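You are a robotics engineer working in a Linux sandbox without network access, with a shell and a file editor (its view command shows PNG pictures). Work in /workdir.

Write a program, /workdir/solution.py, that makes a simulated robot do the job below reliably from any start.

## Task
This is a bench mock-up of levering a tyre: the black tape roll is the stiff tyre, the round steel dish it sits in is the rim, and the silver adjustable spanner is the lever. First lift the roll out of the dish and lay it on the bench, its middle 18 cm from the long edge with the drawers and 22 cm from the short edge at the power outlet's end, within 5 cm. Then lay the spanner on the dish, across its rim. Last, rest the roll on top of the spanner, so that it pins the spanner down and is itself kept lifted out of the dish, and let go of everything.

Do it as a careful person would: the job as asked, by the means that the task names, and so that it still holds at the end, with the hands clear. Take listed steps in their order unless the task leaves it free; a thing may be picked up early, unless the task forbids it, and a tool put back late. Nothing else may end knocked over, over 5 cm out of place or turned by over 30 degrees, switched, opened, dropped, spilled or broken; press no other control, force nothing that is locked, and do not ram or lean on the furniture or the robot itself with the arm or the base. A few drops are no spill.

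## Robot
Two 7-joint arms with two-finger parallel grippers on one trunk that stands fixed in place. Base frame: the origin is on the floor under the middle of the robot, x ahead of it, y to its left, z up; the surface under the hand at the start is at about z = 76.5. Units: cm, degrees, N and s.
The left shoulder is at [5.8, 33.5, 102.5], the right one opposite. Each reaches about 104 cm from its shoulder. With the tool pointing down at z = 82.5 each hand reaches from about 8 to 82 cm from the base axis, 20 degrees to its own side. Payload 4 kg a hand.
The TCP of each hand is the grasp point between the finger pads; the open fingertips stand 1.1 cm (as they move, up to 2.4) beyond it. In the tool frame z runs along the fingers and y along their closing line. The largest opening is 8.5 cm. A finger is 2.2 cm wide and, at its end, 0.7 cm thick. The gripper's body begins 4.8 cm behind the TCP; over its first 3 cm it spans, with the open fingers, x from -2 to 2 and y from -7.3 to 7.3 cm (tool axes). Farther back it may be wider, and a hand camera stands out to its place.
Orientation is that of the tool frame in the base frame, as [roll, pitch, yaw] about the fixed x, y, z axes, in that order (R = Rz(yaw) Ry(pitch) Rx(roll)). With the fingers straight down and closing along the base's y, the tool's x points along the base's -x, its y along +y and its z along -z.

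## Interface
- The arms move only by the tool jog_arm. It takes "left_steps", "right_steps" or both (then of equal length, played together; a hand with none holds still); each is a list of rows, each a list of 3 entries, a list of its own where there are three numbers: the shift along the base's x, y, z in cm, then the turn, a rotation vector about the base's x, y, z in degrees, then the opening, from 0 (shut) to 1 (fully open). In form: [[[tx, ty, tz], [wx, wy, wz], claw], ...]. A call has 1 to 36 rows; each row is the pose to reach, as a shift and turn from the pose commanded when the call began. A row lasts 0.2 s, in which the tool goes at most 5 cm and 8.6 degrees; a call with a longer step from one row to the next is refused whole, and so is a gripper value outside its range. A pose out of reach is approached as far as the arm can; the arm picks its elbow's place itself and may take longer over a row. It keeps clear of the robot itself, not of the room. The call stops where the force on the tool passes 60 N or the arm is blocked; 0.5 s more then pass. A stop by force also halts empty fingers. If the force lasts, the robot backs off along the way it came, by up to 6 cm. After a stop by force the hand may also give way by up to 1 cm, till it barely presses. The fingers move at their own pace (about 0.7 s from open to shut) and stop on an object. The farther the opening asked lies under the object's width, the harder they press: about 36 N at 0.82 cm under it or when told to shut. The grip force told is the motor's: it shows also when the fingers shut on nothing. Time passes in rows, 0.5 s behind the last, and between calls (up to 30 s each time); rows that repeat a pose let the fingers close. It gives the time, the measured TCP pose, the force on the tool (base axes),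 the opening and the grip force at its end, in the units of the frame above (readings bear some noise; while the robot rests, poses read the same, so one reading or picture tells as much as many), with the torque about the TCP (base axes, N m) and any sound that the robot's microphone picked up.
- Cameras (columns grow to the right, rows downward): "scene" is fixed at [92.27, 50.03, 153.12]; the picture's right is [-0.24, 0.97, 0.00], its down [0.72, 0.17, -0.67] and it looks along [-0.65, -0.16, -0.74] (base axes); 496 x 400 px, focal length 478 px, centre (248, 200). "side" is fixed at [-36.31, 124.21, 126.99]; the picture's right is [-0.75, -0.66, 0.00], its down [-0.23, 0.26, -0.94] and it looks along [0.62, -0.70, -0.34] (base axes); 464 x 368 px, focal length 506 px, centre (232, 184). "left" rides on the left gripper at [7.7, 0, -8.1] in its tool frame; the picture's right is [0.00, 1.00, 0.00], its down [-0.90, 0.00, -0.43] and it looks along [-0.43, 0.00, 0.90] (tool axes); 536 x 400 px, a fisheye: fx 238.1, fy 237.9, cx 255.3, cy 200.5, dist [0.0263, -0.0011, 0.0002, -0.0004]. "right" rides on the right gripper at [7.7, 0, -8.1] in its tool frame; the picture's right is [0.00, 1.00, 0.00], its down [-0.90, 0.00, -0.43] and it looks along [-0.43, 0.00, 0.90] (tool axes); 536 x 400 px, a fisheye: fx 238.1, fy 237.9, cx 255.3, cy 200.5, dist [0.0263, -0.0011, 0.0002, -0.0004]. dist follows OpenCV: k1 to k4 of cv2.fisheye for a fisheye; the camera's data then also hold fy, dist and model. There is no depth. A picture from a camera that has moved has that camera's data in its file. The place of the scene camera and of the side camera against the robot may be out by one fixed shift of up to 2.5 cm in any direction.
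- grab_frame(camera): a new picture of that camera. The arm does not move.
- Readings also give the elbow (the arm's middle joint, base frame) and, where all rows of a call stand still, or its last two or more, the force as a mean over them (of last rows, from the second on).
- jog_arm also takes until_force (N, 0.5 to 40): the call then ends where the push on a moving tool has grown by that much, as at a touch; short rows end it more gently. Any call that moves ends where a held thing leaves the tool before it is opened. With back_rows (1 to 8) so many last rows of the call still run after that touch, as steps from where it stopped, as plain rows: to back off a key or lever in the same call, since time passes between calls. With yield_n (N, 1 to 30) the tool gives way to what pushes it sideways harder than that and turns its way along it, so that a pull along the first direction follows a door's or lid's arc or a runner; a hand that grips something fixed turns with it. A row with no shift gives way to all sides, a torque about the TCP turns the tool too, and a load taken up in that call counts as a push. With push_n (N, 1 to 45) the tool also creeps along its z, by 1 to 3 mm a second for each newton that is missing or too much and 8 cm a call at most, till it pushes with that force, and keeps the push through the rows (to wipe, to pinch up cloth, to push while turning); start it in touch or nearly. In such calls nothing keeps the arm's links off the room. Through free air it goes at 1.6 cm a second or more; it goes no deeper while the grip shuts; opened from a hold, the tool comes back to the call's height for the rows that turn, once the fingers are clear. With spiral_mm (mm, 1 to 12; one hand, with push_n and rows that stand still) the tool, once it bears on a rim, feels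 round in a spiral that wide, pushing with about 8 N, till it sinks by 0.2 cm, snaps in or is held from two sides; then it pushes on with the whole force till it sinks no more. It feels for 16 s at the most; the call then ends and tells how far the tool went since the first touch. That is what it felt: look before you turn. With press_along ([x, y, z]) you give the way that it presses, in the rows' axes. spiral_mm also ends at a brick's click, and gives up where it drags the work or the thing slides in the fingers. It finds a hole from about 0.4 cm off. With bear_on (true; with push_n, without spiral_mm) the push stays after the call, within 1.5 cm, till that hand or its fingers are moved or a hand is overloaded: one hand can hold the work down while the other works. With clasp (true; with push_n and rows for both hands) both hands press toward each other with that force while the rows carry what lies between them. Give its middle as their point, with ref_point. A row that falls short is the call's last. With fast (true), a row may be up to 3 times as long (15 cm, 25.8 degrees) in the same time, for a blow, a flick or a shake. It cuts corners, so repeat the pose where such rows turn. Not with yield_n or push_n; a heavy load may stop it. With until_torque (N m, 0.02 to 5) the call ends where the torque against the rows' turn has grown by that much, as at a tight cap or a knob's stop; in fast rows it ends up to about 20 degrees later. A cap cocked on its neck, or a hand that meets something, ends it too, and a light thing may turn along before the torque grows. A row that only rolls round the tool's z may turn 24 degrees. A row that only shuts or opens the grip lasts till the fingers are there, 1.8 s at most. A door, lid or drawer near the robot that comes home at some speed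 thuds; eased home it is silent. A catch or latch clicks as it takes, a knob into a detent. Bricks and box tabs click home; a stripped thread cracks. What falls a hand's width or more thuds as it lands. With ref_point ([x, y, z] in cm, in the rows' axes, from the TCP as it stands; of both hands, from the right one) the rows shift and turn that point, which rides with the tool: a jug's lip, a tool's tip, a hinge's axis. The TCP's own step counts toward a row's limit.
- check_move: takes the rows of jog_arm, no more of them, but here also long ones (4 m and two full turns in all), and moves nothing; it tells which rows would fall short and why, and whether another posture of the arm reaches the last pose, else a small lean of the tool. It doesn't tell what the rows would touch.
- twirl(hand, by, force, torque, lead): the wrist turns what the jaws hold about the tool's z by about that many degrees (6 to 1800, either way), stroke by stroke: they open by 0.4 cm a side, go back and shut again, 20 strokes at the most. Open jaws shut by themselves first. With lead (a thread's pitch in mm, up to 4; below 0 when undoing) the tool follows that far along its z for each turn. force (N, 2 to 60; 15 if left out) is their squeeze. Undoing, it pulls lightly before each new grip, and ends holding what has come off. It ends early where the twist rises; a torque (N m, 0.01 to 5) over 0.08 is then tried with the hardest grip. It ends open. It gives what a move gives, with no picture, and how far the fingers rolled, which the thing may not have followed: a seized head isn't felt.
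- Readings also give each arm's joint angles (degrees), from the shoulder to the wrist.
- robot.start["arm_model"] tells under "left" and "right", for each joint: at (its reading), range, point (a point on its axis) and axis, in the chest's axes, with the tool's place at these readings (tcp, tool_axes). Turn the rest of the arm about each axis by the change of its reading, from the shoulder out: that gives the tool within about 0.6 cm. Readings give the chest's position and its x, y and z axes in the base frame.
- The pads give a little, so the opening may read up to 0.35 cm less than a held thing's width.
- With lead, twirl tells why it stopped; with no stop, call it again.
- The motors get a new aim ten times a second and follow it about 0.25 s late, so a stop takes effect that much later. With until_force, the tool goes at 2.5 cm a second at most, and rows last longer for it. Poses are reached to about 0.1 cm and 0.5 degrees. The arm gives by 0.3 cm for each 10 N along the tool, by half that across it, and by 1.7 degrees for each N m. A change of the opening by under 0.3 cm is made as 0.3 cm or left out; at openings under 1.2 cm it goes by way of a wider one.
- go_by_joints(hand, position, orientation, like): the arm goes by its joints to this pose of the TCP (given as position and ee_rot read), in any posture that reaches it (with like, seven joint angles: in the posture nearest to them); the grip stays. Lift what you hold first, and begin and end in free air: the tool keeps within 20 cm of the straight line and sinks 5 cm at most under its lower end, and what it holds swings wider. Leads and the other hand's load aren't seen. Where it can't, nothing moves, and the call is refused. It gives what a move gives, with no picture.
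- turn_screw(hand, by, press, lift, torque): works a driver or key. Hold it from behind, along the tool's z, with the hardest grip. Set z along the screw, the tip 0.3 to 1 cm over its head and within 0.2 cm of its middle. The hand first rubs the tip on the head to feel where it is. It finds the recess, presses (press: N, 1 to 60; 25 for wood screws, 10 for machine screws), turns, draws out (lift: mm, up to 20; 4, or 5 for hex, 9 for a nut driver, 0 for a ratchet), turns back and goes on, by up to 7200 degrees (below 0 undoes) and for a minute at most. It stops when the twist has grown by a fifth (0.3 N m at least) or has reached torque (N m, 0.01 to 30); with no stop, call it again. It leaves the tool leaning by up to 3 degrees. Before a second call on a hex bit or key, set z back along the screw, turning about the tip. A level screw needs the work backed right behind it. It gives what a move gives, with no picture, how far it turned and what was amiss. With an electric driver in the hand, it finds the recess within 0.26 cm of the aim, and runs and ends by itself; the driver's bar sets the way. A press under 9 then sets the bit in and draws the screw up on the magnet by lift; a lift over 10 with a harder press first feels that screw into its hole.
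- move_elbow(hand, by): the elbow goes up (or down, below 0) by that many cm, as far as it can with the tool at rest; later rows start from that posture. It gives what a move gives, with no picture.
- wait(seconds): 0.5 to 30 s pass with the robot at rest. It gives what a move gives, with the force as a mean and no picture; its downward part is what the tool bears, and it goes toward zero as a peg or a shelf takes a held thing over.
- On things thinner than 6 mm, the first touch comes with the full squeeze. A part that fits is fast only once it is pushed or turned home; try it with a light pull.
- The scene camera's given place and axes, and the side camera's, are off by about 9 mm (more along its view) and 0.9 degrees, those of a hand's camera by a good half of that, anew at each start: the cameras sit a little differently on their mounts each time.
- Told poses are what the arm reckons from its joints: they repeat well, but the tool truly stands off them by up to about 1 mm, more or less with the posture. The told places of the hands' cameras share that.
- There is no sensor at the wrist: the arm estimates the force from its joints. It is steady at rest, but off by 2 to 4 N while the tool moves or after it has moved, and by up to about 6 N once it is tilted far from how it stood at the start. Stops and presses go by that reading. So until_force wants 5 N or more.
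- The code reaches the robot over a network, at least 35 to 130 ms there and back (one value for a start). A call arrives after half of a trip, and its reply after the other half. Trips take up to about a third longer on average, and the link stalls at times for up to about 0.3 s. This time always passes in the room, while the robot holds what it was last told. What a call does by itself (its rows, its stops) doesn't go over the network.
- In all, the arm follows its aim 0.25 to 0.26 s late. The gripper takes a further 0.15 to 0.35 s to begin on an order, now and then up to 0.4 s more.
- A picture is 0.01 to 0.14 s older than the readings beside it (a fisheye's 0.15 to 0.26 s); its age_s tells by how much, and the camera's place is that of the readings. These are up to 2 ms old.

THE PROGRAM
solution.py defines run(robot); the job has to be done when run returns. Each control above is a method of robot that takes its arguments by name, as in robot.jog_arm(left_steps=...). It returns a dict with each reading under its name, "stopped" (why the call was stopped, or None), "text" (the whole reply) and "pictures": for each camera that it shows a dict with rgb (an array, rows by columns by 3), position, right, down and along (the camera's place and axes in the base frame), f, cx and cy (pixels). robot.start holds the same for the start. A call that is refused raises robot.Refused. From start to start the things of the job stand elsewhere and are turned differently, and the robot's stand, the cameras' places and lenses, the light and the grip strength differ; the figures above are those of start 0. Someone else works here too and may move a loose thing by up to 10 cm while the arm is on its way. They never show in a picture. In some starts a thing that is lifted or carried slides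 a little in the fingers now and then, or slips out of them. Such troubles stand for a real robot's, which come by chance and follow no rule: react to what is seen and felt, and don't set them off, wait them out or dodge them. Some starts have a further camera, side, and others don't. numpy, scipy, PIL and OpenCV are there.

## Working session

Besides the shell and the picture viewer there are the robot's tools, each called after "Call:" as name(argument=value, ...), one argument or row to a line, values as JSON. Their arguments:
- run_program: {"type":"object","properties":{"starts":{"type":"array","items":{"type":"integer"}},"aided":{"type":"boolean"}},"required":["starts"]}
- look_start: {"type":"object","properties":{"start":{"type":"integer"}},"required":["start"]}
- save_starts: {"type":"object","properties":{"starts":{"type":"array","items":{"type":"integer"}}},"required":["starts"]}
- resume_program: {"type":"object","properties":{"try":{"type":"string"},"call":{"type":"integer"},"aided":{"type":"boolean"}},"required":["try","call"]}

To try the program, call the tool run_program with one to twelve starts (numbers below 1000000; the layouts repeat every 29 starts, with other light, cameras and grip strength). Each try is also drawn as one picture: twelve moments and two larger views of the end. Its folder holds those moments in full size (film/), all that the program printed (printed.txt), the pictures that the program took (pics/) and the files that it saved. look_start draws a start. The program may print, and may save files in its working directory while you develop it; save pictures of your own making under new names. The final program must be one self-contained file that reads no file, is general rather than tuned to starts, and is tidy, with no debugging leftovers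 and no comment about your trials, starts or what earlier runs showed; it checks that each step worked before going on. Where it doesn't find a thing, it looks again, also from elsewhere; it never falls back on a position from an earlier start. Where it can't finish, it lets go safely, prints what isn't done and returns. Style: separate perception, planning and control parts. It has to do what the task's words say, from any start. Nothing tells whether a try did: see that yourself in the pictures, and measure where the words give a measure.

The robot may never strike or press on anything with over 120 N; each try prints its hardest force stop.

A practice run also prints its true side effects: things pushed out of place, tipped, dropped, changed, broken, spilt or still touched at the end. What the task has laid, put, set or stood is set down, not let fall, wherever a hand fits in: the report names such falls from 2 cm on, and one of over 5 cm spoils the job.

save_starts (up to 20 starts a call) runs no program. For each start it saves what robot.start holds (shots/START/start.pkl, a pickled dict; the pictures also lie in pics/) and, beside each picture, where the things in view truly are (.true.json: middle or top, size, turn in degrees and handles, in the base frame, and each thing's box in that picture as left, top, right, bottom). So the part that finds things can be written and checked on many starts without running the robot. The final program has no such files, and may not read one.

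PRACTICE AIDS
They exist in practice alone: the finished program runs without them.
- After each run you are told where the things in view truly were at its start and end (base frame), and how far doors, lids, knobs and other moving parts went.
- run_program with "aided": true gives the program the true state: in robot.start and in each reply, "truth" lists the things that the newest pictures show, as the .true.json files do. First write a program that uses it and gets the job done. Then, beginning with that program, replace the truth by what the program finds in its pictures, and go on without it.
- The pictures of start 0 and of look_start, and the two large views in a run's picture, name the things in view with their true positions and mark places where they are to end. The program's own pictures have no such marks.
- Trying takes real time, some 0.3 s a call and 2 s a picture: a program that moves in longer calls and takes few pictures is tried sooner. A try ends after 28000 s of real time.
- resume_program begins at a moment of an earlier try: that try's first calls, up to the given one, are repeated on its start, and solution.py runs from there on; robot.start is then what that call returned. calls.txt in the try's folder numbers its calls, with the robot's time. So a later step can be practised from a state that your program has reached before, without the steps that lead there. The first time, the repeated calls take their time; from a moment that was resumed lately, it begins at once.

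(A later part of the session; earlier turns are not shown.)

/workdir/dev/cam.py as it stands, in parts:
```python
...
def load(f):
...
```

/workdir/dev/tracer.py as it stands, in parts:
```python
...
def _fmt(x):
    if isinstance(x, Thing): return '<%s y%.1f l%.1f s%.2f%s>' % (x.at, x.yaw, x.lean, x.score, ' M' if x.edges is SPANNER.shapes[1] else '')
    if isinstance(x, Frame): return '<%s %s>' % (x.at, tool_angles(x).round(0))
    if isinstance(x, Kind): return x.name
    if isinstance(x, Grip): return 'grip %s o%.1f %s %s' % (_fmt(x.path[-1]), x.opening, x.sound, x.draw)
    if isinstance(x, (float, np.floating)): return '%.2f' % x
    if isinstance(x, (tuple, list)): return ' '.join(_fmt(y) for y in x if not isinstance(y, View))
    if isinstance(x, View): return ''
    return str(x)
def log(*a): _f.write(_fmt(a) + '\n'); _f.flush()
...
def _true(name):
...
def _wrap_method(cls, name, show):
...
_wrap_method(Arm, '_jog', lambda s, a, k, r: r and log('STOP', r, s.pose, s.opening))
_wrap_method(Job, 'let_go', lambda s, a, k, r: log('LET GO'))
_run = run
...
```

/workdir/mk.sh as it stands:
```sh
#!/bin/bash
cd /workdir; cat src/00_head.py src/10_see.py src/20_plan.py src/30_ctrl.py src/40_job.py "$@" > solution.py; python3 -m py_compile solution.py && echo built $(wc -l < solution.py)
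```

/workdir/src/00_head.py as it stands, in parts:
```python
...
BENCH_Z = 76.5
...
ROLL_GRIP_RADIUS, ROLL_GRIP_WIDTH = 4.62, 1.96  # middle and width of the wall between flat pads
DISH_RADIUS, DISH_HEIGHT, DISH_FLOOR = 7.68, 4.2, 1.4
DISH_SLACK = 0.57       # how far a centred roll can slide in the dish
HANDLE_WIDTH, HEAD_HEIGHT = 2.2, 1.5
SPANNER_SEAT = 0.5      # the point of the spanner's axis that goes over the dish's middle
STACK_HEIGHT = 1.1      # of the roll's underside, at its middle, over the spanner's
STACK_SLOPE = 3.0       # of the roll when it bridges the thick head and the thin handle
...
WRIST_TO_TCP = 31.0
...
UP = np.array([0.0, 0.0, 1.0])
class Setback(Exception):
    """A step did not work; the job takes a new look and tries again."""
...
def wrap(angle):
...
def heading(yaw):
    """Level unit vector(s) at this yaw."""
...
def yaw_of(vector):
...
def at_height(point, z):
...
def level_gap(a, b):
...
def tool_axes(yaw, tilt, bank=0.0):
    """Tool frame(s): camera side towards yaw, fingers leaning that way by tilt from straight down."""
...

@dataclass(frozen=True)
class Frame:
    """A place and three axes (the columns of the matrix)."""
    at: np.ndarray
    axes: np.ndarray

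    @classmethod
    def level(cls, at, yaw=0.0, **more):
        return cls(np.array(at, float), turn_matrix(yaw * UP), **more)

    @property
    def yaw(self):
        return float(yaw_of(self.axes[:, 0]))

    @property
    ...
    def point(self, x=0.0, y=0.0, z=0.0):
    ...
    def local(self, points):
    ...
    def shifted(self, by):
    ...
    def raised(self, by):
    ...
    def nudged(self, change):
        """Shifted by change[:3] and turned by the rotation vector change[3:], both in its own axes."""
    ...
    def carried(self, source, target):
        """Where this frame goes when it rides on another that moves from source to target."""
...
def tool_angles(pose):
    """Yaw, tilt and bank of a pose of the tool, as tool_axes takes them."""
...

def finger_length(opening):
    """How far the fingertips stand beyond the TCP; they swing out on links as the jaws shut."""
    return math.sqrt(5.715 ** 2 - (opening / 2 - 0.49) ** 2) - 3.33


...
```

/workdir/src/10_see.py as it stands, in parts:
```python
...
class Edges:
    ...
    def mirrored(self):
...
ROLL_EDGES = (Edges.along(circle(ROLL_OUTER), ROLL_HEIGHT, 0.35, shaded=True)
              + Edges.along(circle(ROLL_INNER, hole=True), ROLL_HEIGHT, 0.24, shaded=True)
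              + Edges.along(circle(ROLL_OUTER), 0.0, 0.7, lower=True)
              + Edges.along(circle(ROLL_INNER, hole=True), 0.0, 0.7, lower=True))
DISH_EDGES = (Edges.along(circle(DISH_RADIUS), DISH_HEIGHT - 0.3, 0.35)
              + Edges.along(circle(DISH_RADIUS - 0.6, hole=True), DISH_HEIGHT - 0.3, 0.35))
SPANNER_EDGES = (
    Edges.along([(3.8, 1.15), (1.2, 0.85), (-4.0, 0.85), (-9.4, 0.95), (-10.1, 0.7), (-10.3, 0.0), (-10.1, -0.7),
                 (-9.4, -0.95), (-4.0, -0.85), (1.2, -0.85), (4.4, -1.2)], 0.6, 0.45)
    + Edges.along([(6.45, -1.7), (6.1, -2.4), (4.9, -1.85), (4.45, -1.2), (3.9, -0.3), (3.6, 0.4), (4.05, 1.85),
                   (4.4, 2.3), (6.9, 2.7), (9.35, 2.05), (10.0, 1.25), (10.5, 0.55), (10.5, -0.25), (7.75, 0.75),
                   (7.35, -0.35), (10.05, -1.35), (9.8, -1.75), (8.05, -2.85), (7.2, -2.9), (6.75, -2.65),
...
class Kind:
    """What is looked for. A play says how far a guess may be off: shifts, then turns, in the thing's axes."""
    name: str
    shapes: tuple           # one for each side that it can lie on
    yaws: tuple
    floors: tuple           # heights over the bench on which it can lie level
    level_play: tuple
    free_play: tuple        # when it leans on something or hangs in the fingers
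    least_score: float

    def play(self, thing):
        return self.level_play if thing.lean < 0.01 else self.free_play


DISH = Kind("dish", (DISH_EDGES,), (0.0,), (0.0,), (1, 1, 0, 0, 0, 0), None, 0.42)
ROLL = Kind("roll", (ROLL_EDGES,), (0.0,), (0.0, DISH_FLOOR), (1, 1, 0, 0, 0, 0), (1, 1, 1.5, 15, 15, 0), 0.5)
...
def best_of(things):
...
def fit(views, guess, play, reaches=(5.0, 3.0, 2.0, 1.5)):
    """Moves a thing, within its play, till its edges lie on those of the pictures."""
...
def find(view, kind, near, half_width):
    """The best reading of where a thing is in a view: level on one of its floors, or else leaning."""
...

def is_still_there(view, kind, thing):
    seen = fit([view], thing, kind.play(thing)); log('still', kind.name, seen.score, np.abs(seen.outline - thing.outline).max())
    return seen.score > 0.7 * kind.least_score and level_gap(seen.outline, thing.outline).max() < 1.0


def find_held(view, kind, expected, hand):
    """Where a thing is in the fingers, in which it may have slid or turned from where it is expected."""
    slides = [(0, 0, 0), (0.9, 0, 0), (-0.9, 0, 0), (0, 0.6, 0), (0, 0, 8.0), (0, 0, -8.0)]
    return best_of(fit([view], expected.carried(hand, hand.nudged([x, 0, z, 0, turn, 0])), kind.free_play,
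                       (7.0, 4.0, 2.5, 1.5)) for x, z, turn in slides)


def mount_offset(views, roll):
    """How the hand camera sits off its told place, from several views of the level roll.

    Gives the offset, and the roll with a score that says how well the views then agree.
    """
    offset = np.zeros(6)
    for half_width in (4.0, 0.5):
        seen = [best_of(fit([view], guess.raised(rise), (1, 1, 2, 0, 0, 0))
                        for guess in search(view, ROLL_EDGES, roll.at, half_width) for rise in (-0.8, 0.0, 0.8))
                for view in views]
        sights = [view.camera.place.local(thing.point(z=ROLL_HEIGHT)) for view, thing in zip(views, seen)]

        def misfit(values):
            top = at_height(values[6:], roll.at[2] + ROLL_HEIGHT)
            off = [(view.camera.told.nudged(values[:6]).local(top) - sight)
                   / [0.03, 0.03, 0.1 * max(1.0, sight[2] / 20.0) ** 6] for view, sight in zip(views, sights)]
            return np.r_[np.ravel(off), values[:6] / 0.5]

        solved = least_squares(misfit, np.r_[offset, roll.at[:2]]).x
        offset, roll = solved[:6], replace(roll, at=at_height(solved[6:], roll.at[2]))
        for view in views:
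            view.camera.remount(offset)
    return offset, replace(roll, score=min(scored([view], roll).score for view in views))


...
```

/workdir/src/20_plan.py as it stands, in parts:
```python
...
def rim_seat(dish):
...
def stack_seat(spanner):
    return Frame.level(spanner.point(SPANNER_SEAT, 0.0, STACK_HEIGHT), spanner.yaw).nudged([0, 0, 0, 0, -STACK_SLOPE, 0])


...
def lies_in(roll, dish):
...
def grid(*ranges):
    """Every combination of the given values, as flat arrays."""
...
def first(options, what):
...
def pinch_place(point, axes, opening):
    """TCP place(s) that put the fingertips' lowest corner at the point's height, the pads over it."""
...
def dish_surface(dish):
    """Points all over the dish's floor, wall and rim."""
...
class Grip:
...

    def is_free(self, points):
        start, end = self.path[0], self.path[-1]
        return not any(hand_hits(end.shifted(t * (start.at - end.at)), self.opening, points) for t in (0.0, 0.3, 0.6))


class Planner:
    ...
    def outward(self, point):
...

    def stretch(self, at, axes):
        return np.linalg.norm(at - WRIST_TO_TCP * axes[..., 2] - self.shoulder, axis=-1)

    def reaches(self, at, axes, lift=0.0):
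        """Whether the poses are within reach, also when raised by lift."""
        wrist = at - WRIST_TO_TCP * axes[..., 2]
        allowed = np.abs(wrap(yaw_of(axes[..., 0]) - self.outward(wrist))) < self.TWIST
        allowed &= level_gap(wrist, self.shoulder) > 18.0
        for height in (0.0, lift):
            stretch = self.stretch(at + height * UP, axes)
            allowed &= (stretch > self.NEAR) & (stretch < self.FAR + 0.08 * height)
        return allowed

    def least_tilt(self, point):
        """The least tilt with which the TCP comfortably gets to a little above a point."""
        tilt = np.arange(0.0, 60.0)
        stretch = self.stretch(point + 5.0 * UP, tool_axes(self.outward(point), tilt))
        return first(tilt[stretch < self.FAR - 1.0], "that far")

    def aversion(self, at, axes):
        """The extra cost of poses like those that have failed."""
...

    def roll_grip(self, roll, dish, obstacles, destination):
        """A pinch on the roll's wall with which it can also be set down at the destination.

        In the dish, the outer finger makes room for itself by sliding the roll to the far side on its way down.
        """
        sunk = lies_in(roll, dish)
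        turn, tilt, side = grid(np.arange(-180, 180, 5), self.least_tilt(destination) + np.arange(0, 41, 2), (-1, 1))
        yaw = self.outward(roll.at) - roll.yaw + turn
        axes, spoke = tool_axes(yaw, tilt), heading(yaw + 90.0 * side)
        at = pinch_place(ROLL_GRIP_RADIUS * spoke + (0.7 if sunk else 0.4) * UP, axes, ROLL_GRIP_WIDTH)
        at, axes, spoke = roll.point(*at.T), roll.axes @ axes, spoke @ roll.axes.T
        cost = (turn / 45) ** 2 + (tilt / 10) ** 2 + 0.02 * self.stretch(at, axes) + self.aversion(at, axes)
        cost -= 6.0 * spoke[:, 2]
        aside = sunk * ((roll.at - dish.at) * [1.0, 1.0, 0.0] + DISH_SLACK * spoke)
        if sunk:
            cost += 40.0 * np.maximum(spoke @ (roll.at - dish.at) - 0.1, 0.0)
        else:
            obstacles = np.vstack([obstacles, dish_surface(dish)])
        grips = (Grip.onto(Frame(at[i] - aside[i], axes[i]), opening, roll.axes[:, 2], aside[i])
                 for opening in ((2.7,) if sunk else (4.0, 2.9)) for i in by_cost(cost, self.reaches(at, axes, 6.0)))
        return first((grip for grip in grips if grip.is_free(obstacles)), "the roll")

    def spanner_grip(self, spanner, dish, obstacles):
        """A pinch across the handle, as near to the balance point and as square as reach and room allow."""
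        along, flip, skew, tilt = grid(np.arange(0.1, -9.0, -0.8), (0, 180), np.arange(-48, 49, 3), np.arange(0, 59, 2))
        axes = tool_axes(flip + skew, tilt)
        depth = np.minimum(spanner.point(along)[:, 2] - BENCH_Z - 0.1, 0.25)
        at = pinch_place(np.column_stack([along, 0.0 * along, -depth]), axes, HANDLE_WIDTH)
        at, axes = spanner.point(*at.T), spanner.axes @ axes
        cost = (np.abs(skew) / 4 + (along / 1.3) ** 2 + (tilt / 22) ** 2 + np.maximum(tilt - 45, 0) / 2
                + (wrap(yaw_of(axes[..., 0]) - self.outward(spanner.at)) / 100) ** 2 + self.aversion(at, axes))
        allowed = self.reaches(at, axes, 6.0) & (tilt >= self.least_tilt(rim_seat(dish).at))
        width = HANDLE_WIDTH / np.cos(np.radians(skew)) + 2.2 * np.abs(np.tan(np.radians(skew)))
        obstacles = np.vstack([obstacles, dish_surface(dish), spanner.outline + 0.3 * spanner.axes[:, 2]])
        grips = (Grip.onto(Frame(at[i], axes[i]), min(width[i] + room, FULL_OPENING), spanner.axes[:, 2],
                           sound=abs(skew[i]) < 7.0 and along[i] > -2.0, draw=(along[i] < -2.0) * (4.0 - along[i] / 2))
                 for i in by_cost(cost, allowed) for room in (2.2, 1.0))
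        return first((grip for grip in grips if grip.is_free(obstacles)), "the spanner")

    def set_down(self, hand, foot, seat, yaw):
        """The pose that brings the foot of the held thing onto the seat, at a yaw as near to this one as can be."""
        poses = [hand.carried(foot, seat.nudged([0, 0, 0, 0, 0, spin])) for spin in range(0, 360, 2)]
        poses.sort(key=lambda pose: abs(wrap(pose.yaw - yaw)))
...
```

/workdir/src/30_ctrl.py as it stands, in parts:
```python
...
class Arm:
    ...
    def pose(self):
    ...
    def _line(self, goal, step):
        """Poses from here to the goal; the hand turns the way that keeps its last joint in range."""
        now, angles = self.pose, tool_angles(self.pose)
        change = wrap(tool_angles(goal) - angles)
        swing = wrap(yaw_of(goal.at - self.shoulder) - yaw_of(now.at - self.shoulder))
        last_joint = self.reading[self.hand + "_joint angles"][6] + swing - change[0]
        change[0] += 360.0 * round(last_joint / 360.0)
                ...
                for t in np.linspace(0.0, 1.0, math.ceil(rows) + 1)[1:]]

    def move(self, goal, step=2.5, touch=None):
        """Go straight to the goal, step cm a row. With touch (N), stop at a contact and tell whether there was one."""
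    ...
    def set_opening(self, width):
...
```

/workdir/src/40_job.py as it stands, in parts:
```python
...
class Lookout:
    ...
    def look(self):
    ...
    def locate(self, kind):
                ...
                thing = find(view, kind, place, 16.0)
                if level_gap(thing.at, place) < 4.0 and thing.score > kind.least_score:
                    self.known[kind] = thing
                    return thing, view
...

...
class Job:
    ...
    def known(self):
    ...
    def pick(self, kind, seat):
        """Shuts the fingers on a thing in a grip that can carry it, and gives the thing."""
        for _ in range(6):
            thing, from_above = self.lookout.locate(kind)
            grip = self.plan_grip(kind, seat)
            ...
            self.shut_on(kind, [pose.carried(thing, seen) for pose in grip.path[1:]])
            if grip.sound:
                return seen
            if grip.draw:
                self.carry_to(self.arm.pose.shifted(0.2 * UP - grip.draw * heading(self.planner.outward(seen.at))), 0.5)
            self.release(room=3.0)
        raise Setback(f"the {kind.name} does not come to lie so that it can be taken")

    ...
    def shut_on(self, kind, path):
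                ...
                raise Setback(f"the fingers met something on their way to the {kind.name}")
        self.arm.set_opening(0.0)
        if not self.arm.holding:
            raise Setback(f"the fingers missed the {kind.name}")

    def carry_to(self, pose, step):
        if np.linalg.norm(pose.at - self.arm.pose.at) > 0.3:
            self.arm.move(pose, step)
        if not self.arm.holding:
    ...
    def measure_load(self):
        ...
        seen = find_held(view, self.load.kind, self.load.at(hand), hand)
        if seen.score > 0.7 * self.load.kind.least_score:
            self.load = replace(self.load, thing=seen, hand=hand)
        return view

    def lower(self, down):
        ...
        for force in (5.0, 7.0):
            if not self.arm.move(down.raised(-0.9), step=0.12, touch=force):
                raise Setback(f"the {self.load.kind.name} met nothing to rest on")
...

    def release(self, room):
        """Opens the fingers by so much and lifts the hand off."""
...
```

Call:
resume_program(
  try="015_start3",
  call=154,
  aided=true,
)

```text
start 3: the program ran to its end; ended at 287 s after 9 calls; force stops 0; side effects: adjustable spanner is still touched; picture: runs/020_start3/film.png
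truly, at the start (base frame, cm): gaffer tape roll middle [72.1, 2.8, 79.1], turned -135.0 degrees; workbench front top [84.8, 26.9, 76.5], turned -135.0 degrees; adjustable spanner middle [93.2, 27.7, 77.3], turned -128.0 degrees; steel parts dish middle [72.1, 2.8, 78.6], turned -135.0 degrees; right bench drawer middle [57.2, -3.9, 65.5], slid to 0.0 (shut 0.0, open 32.0); battery charger middle [78.5, -34.6, 81.8], turned -135.0 degrees; flat washer middle [87.0, -16.9, 76.6], turned -135.0 degrees
truly, at the end (base frame, cm): gaffer tape roll middle [54.9, -10.5, 77.7], turned -168.0 degrees; workbench front top [84.8, 26.9, 76.5], turned -135.0 degrees; adjustable spanner middle [102.5, 29.8, 79.4], turned 178.0 degrees; steel parts dish middle [72.1, 2.8, 78.6], turned -135.0 degrees; grey thermometer trigger middle [105.4, 20.3, 78.6], slid to -0.0 (shut 0.0, open 0.7); infrared thermometer middle [105.1, 18.4, 78.6], turned 131.0 degrees; bench brush middle [124.5, 36.0, 79.1], turned -131.0 degrees; middle bench drawer middle [86.7, 25.7, 65.5], slid to 0.0 (shut 0.0, open 32.0); impact socket middle [110.0, 8.9, 78.5], turned -135.0 degrees; wood chip middle [122.3, 17.7, 76.6], turned -85.0 degrees; impact socket middle [106.8, 3.6, 78.4], turned -135.0 degrees; wood chip middle [122.3, 10.6, 77.8], turned 8.0 degrees; wood chip middle [120.2, 7.1, 77.8], turned 5.0 degrees; wood chip middle [133.3, 29.4, 76.6], turned -44.0 degrees; wood chip middle [110.0, -1.7, 76.6], turned 8.0 degrees; medium lag bolt middle [88.2, 0.5, 77.3], turned -135.0 degrees
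truly, parts that move: right bench drawer slides from 0 (shut) to 320 (open) mm: 0 at the start, 0 to 0 on the way, 0 at the end; middle bench drawer slides from 0 (shut) to 320 (open) mm: 0 at the start, 0 to 0 on the way, 0 at the end; grey thermometer trigger slides from 0 (shut) to 7 (open) mm: -0 at the start, -0 to -0 on the way, -0 at the end; left bench drawer slides from 0 (shut) to 320 (open) mm: 0 at the start, 0 to 0 on the way, 0 at the end
start [100.95  29.05  78.83] [15. 54.  0.] 5.25 [5.0, -3.1, 1.9] [102.5, 29.5, 77.3] -141.0 0
shut [101.05  29.01  79.1 ] [15. 54. -0.] 2.2 [6.1, -2.8, 3.2] [102.6, 29.5, 77.3] -149.0 1
lift [100.9   29.06  79.28] [15. 54.  0.] 2.17 [5.5, -1.8, -1.5] [102.5, 29.6, 77.5] -151.0 2
turn [100.95  29.87  79.42] [-15.  54.   0.] 2.13 [5.4, -1.8, 1.7] [102.6, 29.8, 77.3] 178.0 1
lift [100.91  29.81  81.44] [-15.  54.   0.] 2.13 [4.3, -0.8, -0.8] [102.5, 29.8, 79.4] 178.0 2
```

```bash
cd /workdir && python3 - <<'EOF'
import re
def sub(f, a, b):
    s = open(f).read(); assert s.count(a) == 1, (f, a, s.count(a)); open(f, 'w').write(s.replace(a, b))
H, P, L, C, J = ['src/%s.py' % n for n in ('00_head', '10_see', '20_plan', '30_ctrl', '40_job')]

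sub(H, '''def finger_length(opening):''', '''def stretch(shoulder, at, axes):
    """How far from the shoulder the wrist is at these poses of the tool."""
    return np.linalg.norm(at - WRIST_TO_TCP * axes[..., 2] - shoulder, axis=-1)


def finger_length(opening):''')

# perception
sub(P, '''    free_play: tuple        # when it leans on something or hangs in the fingers
    least_score: float
''', '''    free_play: tuple        # when it leans on something
    held_play: tuple
    least_score: float
''')
s = open(P).read()
a = s.index('DISH = Kind('); b = s.index('# ====', a)
s = s[:a] + '''DISH = Kind("dish", (DISH_EDGES,), yaws=(0.0,), floors=(0.0,), least_score=0.42,
            level_play=(1, 1, 0, 0, 0, 0), free_play=None, held_play=None)
ROLL = Kind("roll", (ROLL_EDGES,), yaws=(0.0,), floors=(0.0, DISH_FLOOR), least_score=0.5,
            level_play=(1, 1, 0, 0, 0, 0), free_play=(1, 1, 1.5, 15, 15, 0), held_play=(1, 1, 1.5, 15, 15, 0))
SPANNER = Kind("spanner", (SPANNER_EDGES, SPANNER_EDGES.mirrored()), yaws=tuple(range(0, 360, 4)),
               floors=(0.0, DISH_HEIGHT), least_score=0.47,
               level_play=(1, 1, 0, 0, 0, 5), free_play=(1, 1, 1.5, 0.7, 10, 5), held_play=(1, 1, 0, 0, 10, 5))


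''' + s[b:]
a = s.index('def is_still_there('); b = s.index('def mount_offset(')
s = s[:a] + '''def is_still_there(view, kind, thing):
    """Whether the view shows the thing at its place, and not clearly better at another."""
    here, anywhere = fit([view], thing, kind.play(thing)), find(view, kind, thing.at, 10.0)
    seen = anywhere if anywhere.score > here.score + 0.1 else here
    turned = len(kind.yaws) > 1 and abs(wrap(seen.yaw - thing.yaw)) > 10.0
    return seen.score > 0.7 * kind.least_score and level_gap(seen.at, thing.at) < 1.0 and not turned


def find_held(view, kind, expected, hand):
    """Where a thing is in the fingers, in which it may have slid or swung from where it is expected."""
    pinch = Frame.level(hand.point(z=1.5), hand.yaw)
    slips = [(0, 0, 0), (0.9, 0, 0), (-0.9, 0, 0), (0, 0.6, 0), (0, -0.6, 0), (0, 0, 9), (0, 0, -9), (0, 0, 18), (0, 0, -18)]
    return best_of(fit([view], expected.carried(pinch, pinch.nudged([x, y, 0, 0, swing, 0])), kind.held_play,
                       (7.0, 4.0, 2.5, 1.5)) for x, y, swing in slips)


''' + s[b:]
open(P, 'w').write(s)

# planning
sub(L, '''    return Frame.level(spanner.point(SPANNER_SEAT, 0.0, STACK_HEIGHT), spanner.yaw).nudged([0, 0, 0, 0, -STACK_SLOPE, 0])
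''', '''    """Where the roll is to rest on the spanner that lies across the dish."""
    middle = at_height(spanner.point(SPANNER_SEAT), BENCH_Z + DISH_HEIGHT + STACK_HEIGHT)
    return Frame.level(middle, spanner.yaw).nudged([0, 0, 0, 0, -STACK_SLOPE, 0])
''')
s = open(L).read()
a = s.index('@dataclass(frozen=True)\nclass Grip'); b = s.index('    def is_free(')
s = s[:a] + '''@dataclass(frozen=True)
class Grip:
    """The way of the open hand, from the place of its last look to where it shuts."""
    path: list
    opening: float
    sound: bool = True      # if not, it cannot carry the thing and only serves to prepare a better grip

    @classmethod
    def onto(cls, pose, opening, way, aside=0.0, sound=True):
        """Coming in against the given way, at first displaced by aside."""
        stops = [(4.0, 1.0), (1.2, 1.0), (0.0, 0.0)] if np.any(aside) else [(4.0, 0.0), (0.0, 0.0)]
        return cls([pose.shifted(height * way + share * aside) for height, share in stops], opening, sound)

''' + s[b:]
s = s.replace('''    def stretch(self, at, axes):
        return np.linalg.norm(at - WRIST_TO_TCP * axes[..., 2] - self.shoulder, axis=-1)

''', '')
s = s.replace('''            stretch = self.stretch(at + height * UP, axes)
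            allowed &= (stretch > self.NEAR) & (stretch < self.FAR + 0.08 * height)
''', '''            length = stretch(self.shoulder, at + height * UP, axes)
            allowed &= (length > self.NEAR) & (length < self.FAR + 0.05 * height)
''')
s = s.replace('''        stretch = self.stretch(point + 5.0 * UP, tool_axes(self.outward(point), tilt))
        return first(tilt[stretch < self.FAR - 1.0], "that far")
''', '''        length = stretch(self.shoulder, point + 5.0 * UP, tool_axes(self.outward(point), tilt))
        return first(tilt[length < self.FAR - 1.0], "that far")
''')
a = s.index('    def roll_grip('); b = s.index('    def set_down(')
s = s[:a] + '''    def roll_grip(self, roll, dish, obstacles, destination):
        """A pinch on the roll's wall with which it can also be set down at the destination.

        In the dish there is little room for the outer finger: it goes down close along the roll,
        and the shutting fingers slide the roll to the far side.
        """
        sunk = lies_in(roll, dish)
        turn, tilt, side = grid(np.arange(-180, 180, 5), self.least_tilt(destination) + np.arange(0, 41, 2), (-1, 1))
        yaw = self.outward(roll.at) - roll.yaw + turn
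        axes, spoke = tool_axes(yaw, tilt), heading(yaw + 90.0 * side)
        at = pinch_place(ROLL_GRIP_RADIUS * spoke + (0.7 if sunk else 0.4) * UP, axes, ROLL_GRIP_WIDTH)
        at, axes, spoke = roll.point(*at.T), roll.axes @ axes, spoke @ roll.axes.T
        cost = ((turn / 45) ** 2 + (tilt / 10) ** 2 + 0.02 * stretch(self.shoulder, at, axes) - 6.0 * spoke[:, 2]
                + self.aversion(at, axes))
        if sunk:
            cost += 40.0 * np.maximum(spoke @ (roll.at - dish.at) - 0.1, 0.0)
            at = at + at_height(dish.at - roll.at, 0.0) - DISH_SLACK * spoke
        else:
            obstacles = np.vstack([obstacles, dish_surface(dish)])
        grips = (Grip.onto(Frame(at[i], axes[i]), opening, roll.axes[:, 2], aside=0.17 * sunk * spoke[i])
                 for opening in ((2.7,) if sunk else (4.0, 2.9)) for i in by_cost(cost, self.reaches(at, axes, 6.0)))
        return first((grip for grip in grips if grip.is_free(obstacles)), "the roll")

    def spanner_grip(self, spanner, dish, obstacles):
        """A pinch across the handle, as near to the balance point and as square as reach and room allow."""
        along, flip, skew, tilt = grid(np.arange(2.5, -9.0, -0.8), (0, 180), np.arange(-48, 49, 3), np.arange(0, 59, 2))
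        axes = tool_axes(flip + skew, tilt)
        depth = np.minimum(spanner.point(along)[:, 2] - BENCH_Z - 0.1, 0.25)
        at = pinch_place(np.column_stack([along, 0.0 * along, -depth]), axes, HANDLE_WIDTH)
        at, axes = spanner.point(*at.T), spanner.axes @ axes
        sound = (np.abs(skew) < 7.0) & (along > -2.0) & (along < 0.5)
        cost = (np.abs(skew) / 4 + (along / 1.3) ** 2 + 4.0 * (along > 0.5) + (tilt / 22) ** 2
                + np.maximum(tilt - 45, 0) / 2 + (wrap(yaw_of(axes[..., 0]) - self.outward(spanner.at)) / 100) ** 2
                + self.aversion(at, axes))
        allowed = self.reaches(at, axes, 6.0) & (tilt >= self.least_tilt(rim_seat(dish).at))
        width = HANDLE_WIDTH / np.cos(np.radians(skew)) + 2.2 * np.abs(np.tan(np.radians(skew)))
        obstacles = np.vstack([obstacles, dish_surface(dish), spanner.outline + 0.3 * spanner.axes[:, 2]])
        grips = (Grip.onto(Frame(at[i], axes[i]), width[i] + room, spanner.axes[:, 2], sound=sound[i])
                 for i in by_cost(cost, allowed) for room in (1.7, 0.9))
        return first((grip for grip in grips if grip.is_free(obstacles)), "the spanner")

    def better_lie(self, hand, spanner):
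        """Where a skew grip turns the spanner to, and where one off its balance point draws it to."""
        pinch = Frame.level(hand.point(z=2.0))
        skew = wrap(2.0 * (hand.yaw - spanner.yaw)) / 2.0
        draw = 0.0 if -2.0 < spanner.local(pinch.at)[0] < 0.8 else 5.0
        place = pinch.at - draw * heading(self.outward(pinch.at))
        poses = (hand.carried(pinch, Frame.level(place, share * (skew + 8.0 * np.tanh(skew / 5.0))))
                 for share in np.linspace(1.0, 0.0, 11))
        return next((pose for pose in poses if self.reaches(pose.at, pose.axes)), hand)

''' + s[b:]
open(L, 'w').write(s)

# control
sub(C, '''        now, angles = self.pose, tool_angles(self.pose)
''', '''        now, angles = self.pose, tool_angles(self.pose)
        if min(stretch(self.shoulder, pose.at, pose.axes) for pose in (now, goal)) > 70.0:
            step = min(step, 0.4)   # a nearly straight arm cannot follow faster
''')

# job
sub(J, '''                if level_gap(thing.at, place) < 4.0 and thing.score > kind.least_score:
''', '''                unmoved = kind in self.known and level_gap(thing.at, self.known[kind].at) < 0.7
                if level_gap(thing.at, place) < 4.0 and thing.score > (0.6 if unmoved else 1.0) * kind.least_score:
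''')
sub(J, '''            if grip.sound:
                return seen
            if grip.draw:
                self.carry_to(self.arm.pose.shifted(0.2 * UP - grip.draw * heading(self.planner.outward(seen.at))), 0.5)
            self.release(room=3.0)
''', '''            if grip.sound and self.arm.holding and is_still_there(self.lookout.look(), kind, seen):
                return seen
            if not grip.sound and self.arm.holding:
                self.drag_to(self.planner.better_lie(self.arm.pose, seen))
            self.release(room=2.0)
''')
sub(J, '''        self.arm.set_opening(0.0)
        if not self.arm.holding:
            raise Setback(f"the fingers missed the {kind.name}")
''', '''        self.arm.set_opening(0.0)

    def drag_to(self, pose):
        """Moves what the fingers pinch, with its weight just off the bench."""
        for goal, step in ((self.arm.pose.raised(0.5), 0.15), (pose.raised(0.5), 0.5), (pose, 0.15)):
            self.arm.move(goal, step, touch=12.0)
''')
sub(J, '''        if seen.score > 0.7 * self.load.kind.least_score:
            self.load = replace(self.load, thing=seen, hand=hand)
        return view
''', '''        if seen.score < 0.7 * self.load.kind.least_score:
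            raise Setback(f"the {self.load.kind.name} does not sit in the fingers as it should")
        self.load = replace(self.load, thing=seen, hand=hand)
        return view
''')
sub(J, 'down.raised(-0.9), step=0.12', 'down.raised(-1.3), step=0.12')
sub(J, 'for _ in range(6):\n            thing, from_above', 'for _ in range(8):\n            thing, from_above')

T = 'dev/tracer.py'
sub(T, "'grip %s o%.1f %s %s' % (_fmt(x.path[-1]), x.opening, x.sound, x.draw)", "'grip %s o%.1f %s' % (_fmt(x.path[-1]), x.opening, x.sound)")
sub(T, "_wrap_method(Job, 'let_go'", '''_ist = is_still_there
def is_still_there(view, kind, thing):
    r = _ist(view, kind, thing); log('still', kind, r, fit([view], thing, kind.play(thing)), find(view, kind, thing.at, 10.0), _true(kind.name), 'pic', len(_L) - 1); return r
_wrap_method(Job, 'drag_to', lambda s, a, k, r: log('drag', a[0], s.arm.pose, s.arm.opening))
_wrap_method(Job, 'let_go\'''')
EOF
./mk.sh dev/tracer.py
```

```text
built 1225
```

Call:
run_program(
  starts=[0,3,17,24],
  aided=true,
)

```text
start 0: the program ran to its end; ended at 209 s after 113 calls; force stops 0; side effects: none; picture: runs/021_start0/film.png
truly, at the start (base frame, cm): gaffer tape roll middle [44.0, 43.0, 79.1], turned -90.0 degrees; workbench front top [36.0, 69.0, 76.5], turned -90.0 degrees; adjustable spanner middle [38.1, 66.9, 77.3], turned -146.0 degrees; steel parts dish middle [44.0, 43.0, 78.6], turned -90.0 degrees; medium lag bolt middle [57.0, 52.7, 77.3], turned -90.0 degrees; short lag bolt middle [61.5, 54.2, 77.3], turned -90.0 degrees; grey thermometer trigger middle [54.9, 78.7, 78.6], slid to -0.0 (shut 0.0, open 0.7); infrared thermometer middle [56.1, 77.2, 78.6], turned 180.0 degrees; impact socket middle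 [68.0, 68.0, 78.4], turned -90.0 degrees; impact socket middle [66.5, 74.0, 78.5], turned -90.0 degrees; flat washer middle [68.5, 48.0, 76.6], turned -90.0 degrees; middle bench drawer middle [38.2, 69.5, 65.5], slid to 0.0 (shut 0.0, open 32.0); flat washer middle [69.3, 43.8, 76.6], turned -90.0 degrees; wood chip middle [74.0, 66.5, 76.6], turned 53.0 degrees; flat washer middle [68.5, 39.6, 76.6], turned -90.0 degrees; wood chip middle [75.0, 80.0, 77.8], turned 50.0 degrees
truly, at the end (base frame, cm): gaffer tape roll middle [44.5, 42.9, 83.0], turned -92.0 degrees; workbench front top [36.0, 69.0, 76.5], turned -90.0 degrees; adjustable spanner middle [44.7, 43.2, 81.4], turned -165.0 degrees; steel parts dish middle [44.0, 43.0, 78.6], turned -90.0 degrees; medium lag bolt middle [57.0, 52.7, 77.3], turned -90.0 degrees; short lag bolt middle [61.5, 54.2, 77.3], turned -90.0 degrees; flat washer middle [68.5, 39.6, 76.6], turned -90.0 degrees; flat washer middle [68.5, 48.0, 76.6], turned -90.0 degrees; flat washer middle [69.3, 43.8, 76.6], turned -90.0 degrees; right bench drawer middle [38.2, 27.7, 65.5], slid to 0.0 (shut 0.0, open 32.0); impact socket middle [68.0, 68.0, 78.4], turned -90.0 degrees; middle bench drawer middle [38.2, 69.5, 65.5], slid to 0.0 (shut 0.0, open 32.0); grey thermometer trigger middle [54.9, 78.7, 78.6], slid to -0.0 (shut 0.0, open 0.7)
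truly, parts that move: grey thermometer trigger slides from 0 (shut) to 7 (open) mm: -0 at the start, -0 to -0 on the way, -0 at the end; middle bench drawer slides from 0 (shut) to 320 (open) mm: 0 at the start, 0 to 0 on the way, 0 at the end; right bench drawer slides from 0 (shut) to 320 (open) mm: 0 at the start, 0 to 0 on the way, 0 at the end
Done.

start 3: the program ran to its end; ended at 267 s after 140 calls; force stops 0; side effects: none; picture: runs/021_start3/film.png
truly, at the start (base frame, cm): gaffer tape roll middle [72.1, 2.8, 79.1], turned -135.0 degrees; workbench front top [84.8, 26.9, 76.5], turned -135.0 degrees; adjustable spanner middle [93.2, 27.7, 77.3], turned -128.0 degrees; steel parts dish middle [72.1, 2.8, 78.6], turned -135.0 degrees; right bench drawer middle [57.2, -3.9, 65.5], slid to 0.0 (shut 0.0, open 32.0); battery charger middle [78.5, -34.6, 81.8], turned -135.0 degrees; flat washer middle [87.0, -16.9, 76.6], turned -135.0 degrees
truly, at the end (base frame, cm): gaffer tape roll middle [72.4, 2.5, 83.0], turned -108.0 degrees; workbench front top [84.8, 26.9, 76.5], turned -135.0 degrees; adjustable spanner middle [72.9, 2.6, 81.4], turned 156.0 degrees; steel parts dish middle [72.1, 2.8, 78.6], turned -135.0 degrees; medium lag bolt middle [88.2, 0.5, 77.3], turned -135.0 degrees; short lag bolt middle [92.4, -1.6, 77.3], turned -135.0 degrees; flat washer middle [87.0, -16.9, 76.6], turned -135.0 degrees; flat washer middle [93.0, -10.9, 76.6], turned -135.0 degrees; flat washer middle [90.6, -14.5, 76.6], turned -135.0 degrees; right bench drawer middle [57.2, -3.9, 65.5], slid to 0.0 (shut 0.0, open 32.0); battery charger plug middle [76.6, -53.9, 82.9], turned -135.0 degrees; impact socket middle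 [106.8, 3.6, 78.4], turned -135.0 degrees
truly, parts that move: right bench drawer slides from 0 (shut) to 320 (open) mm: 0 at the start, 0 to 0 on the way, 0 at the end; middle bench drawer slides from 0 (shut) to 320 (open) mm: 0 at the start, 0 to 0 on the way, 0 at the end; grey thermometer trigger slides from 0 (shut) to 7 (open) mm: -0 at the start, -0 to -0 on the way, -0 at the end
Setback: the fingers met something on their way to the roll.
Done.

start 17: the program ran to its end; ended at 195 s after 112 calls; force stops 0; side effects: none; picture: runs/021_start17/film.png
truly, at the start (base frame, cm): gaffer tape roll middle [75.7, -0.7, 79.1], turned -135.0 degrees; workbench front top [88.4, 23.4, 76.5], turned -135.0 degrees; adjustable spanner middle [86.3, 31.7, 77.3], turned 21.0 degrees; steel parts dish middle [75.7, -0.7, 78.6], turned -135.0 degrees
truly, at the end (base frame, cm): gaffer tape roll middle [75.9, -0.6, 83.0], turned -124.0 degrees; workbench front top [88.4, 23.4, 76.5], turned -135.0 degrees; adjustable spanner middle [75.3, -0.4, 81.4], turned -26.0 degrees; steel parts dish middle [75.7, -0.6, 78.6], turned -135.0 degrees; medium lag bolt middle [91.7, -3.0, 77.3], turned -135.0 degrees; short lag bolt middle [95.9, -5.2, 77.3], turned -135.0 degrees; flat washer middle [90.6, -20.4, 76.6], turned -135.0 degrees; flat washer middle [96.5, -14.5, 76.6], turned -135.0 degrees; flat washer middle [94.1, -18.0, 76.6], turned -135.0 degrees; impact socket middle [110.3, 0.0, 78.4], turned -135.0 degrees
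truly, parts that move: right bench drawer slides from 0 (shut) to 320 (open) mm: 0 at the start, 0 to 0 on the way, 0 at the end; middle bench drawer slides from 0 (shut) to 320 (open) mm: 0 at the start, 0 to 0 on the way, 0 at the end; grey thermometer trigger slides from 0 (shut) to 7 (open) mm: -0 at the start, -0 to -0 on the way, -0 at the end; left bench drawer slides from 0 (shut) to 320 (open) mm: 0 at the start, 0 to 0 on the way, 0 at the end
Done.

start 24: the program ran to its end; ended at 262 s after 142 calls; force stops 0; side effects: none; picture: runs/021_start24/film.png
truly, at the start (base frame, cm): gaffer tape roll middle [65.1, 2.8, 79.1], turned -135.0 degrees; workbench front top [77.8, 26.9, 76.5], turned -135.0 degrees; adjustable spanner middle [87.0, 35.8, 77.3], turned 82.0 degrees; steel parts dish middle [65.1, 2.8, 78.6], turned -135.0 degrees; battery charger plug middle [69.5, -53.9, 82.9], turned -135.0 degrees; battery charger cord middle [69.1, -48.5, 77.3]; battery charger middle [71.4, -34.6, 81.8], turned -135.0 degrees
truly, at the end (base frame, cm): gaffer tape roll middle [65.0, 2.9, 83.0], turned -132.0 degrees; workbench front top [77.8, 26.9, 76.5], turned -135.0 degrees; adjustable spanner middle [64.7, 3.1, 81.4], turned -27.0 degrees; steel parts dish middle [65.1, 2.8, 78.6], turned -135.0 degrees; medium lag bolt middle [81.1, 0.5, 77.3], turned -135.0 degrees; short lag bolt middle [85.3, -1.6, 77.3], turned -135.0 degrees; flat washer middle [80.0, -16.9, 76.6], turned -135.0 degrees; flat washer middle [85.9, -10.9, 76.6], turned -135.0 degrees; flat washer middle [83.5, -14.5, 76.6], turned -135.0 degrees; battery charger plug middle [69.5, -53.9, 82.9], turned -135.0 degrees; battery charger cord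 middle [69.1, -48.5, 77.3]; impact socket middle [99.7, 3.6, 78.4], turned -135.0 degrees
truly, parts that move: right bench drawer slides from 0 (shut) to 320 (open) mm: 0 at the start, 0 to 0 on the way, 0 at the end; middle bench drawer slides from 0 (shut) to 320 (open) mm: 0 at the start, 0 to 0 on the way, 0 at the end; grey thermometer trigger slides from 0 (shut) to 7 (open) mm: -0 at the start, -0 to -0 on the way, -0 at the end
Done.
```

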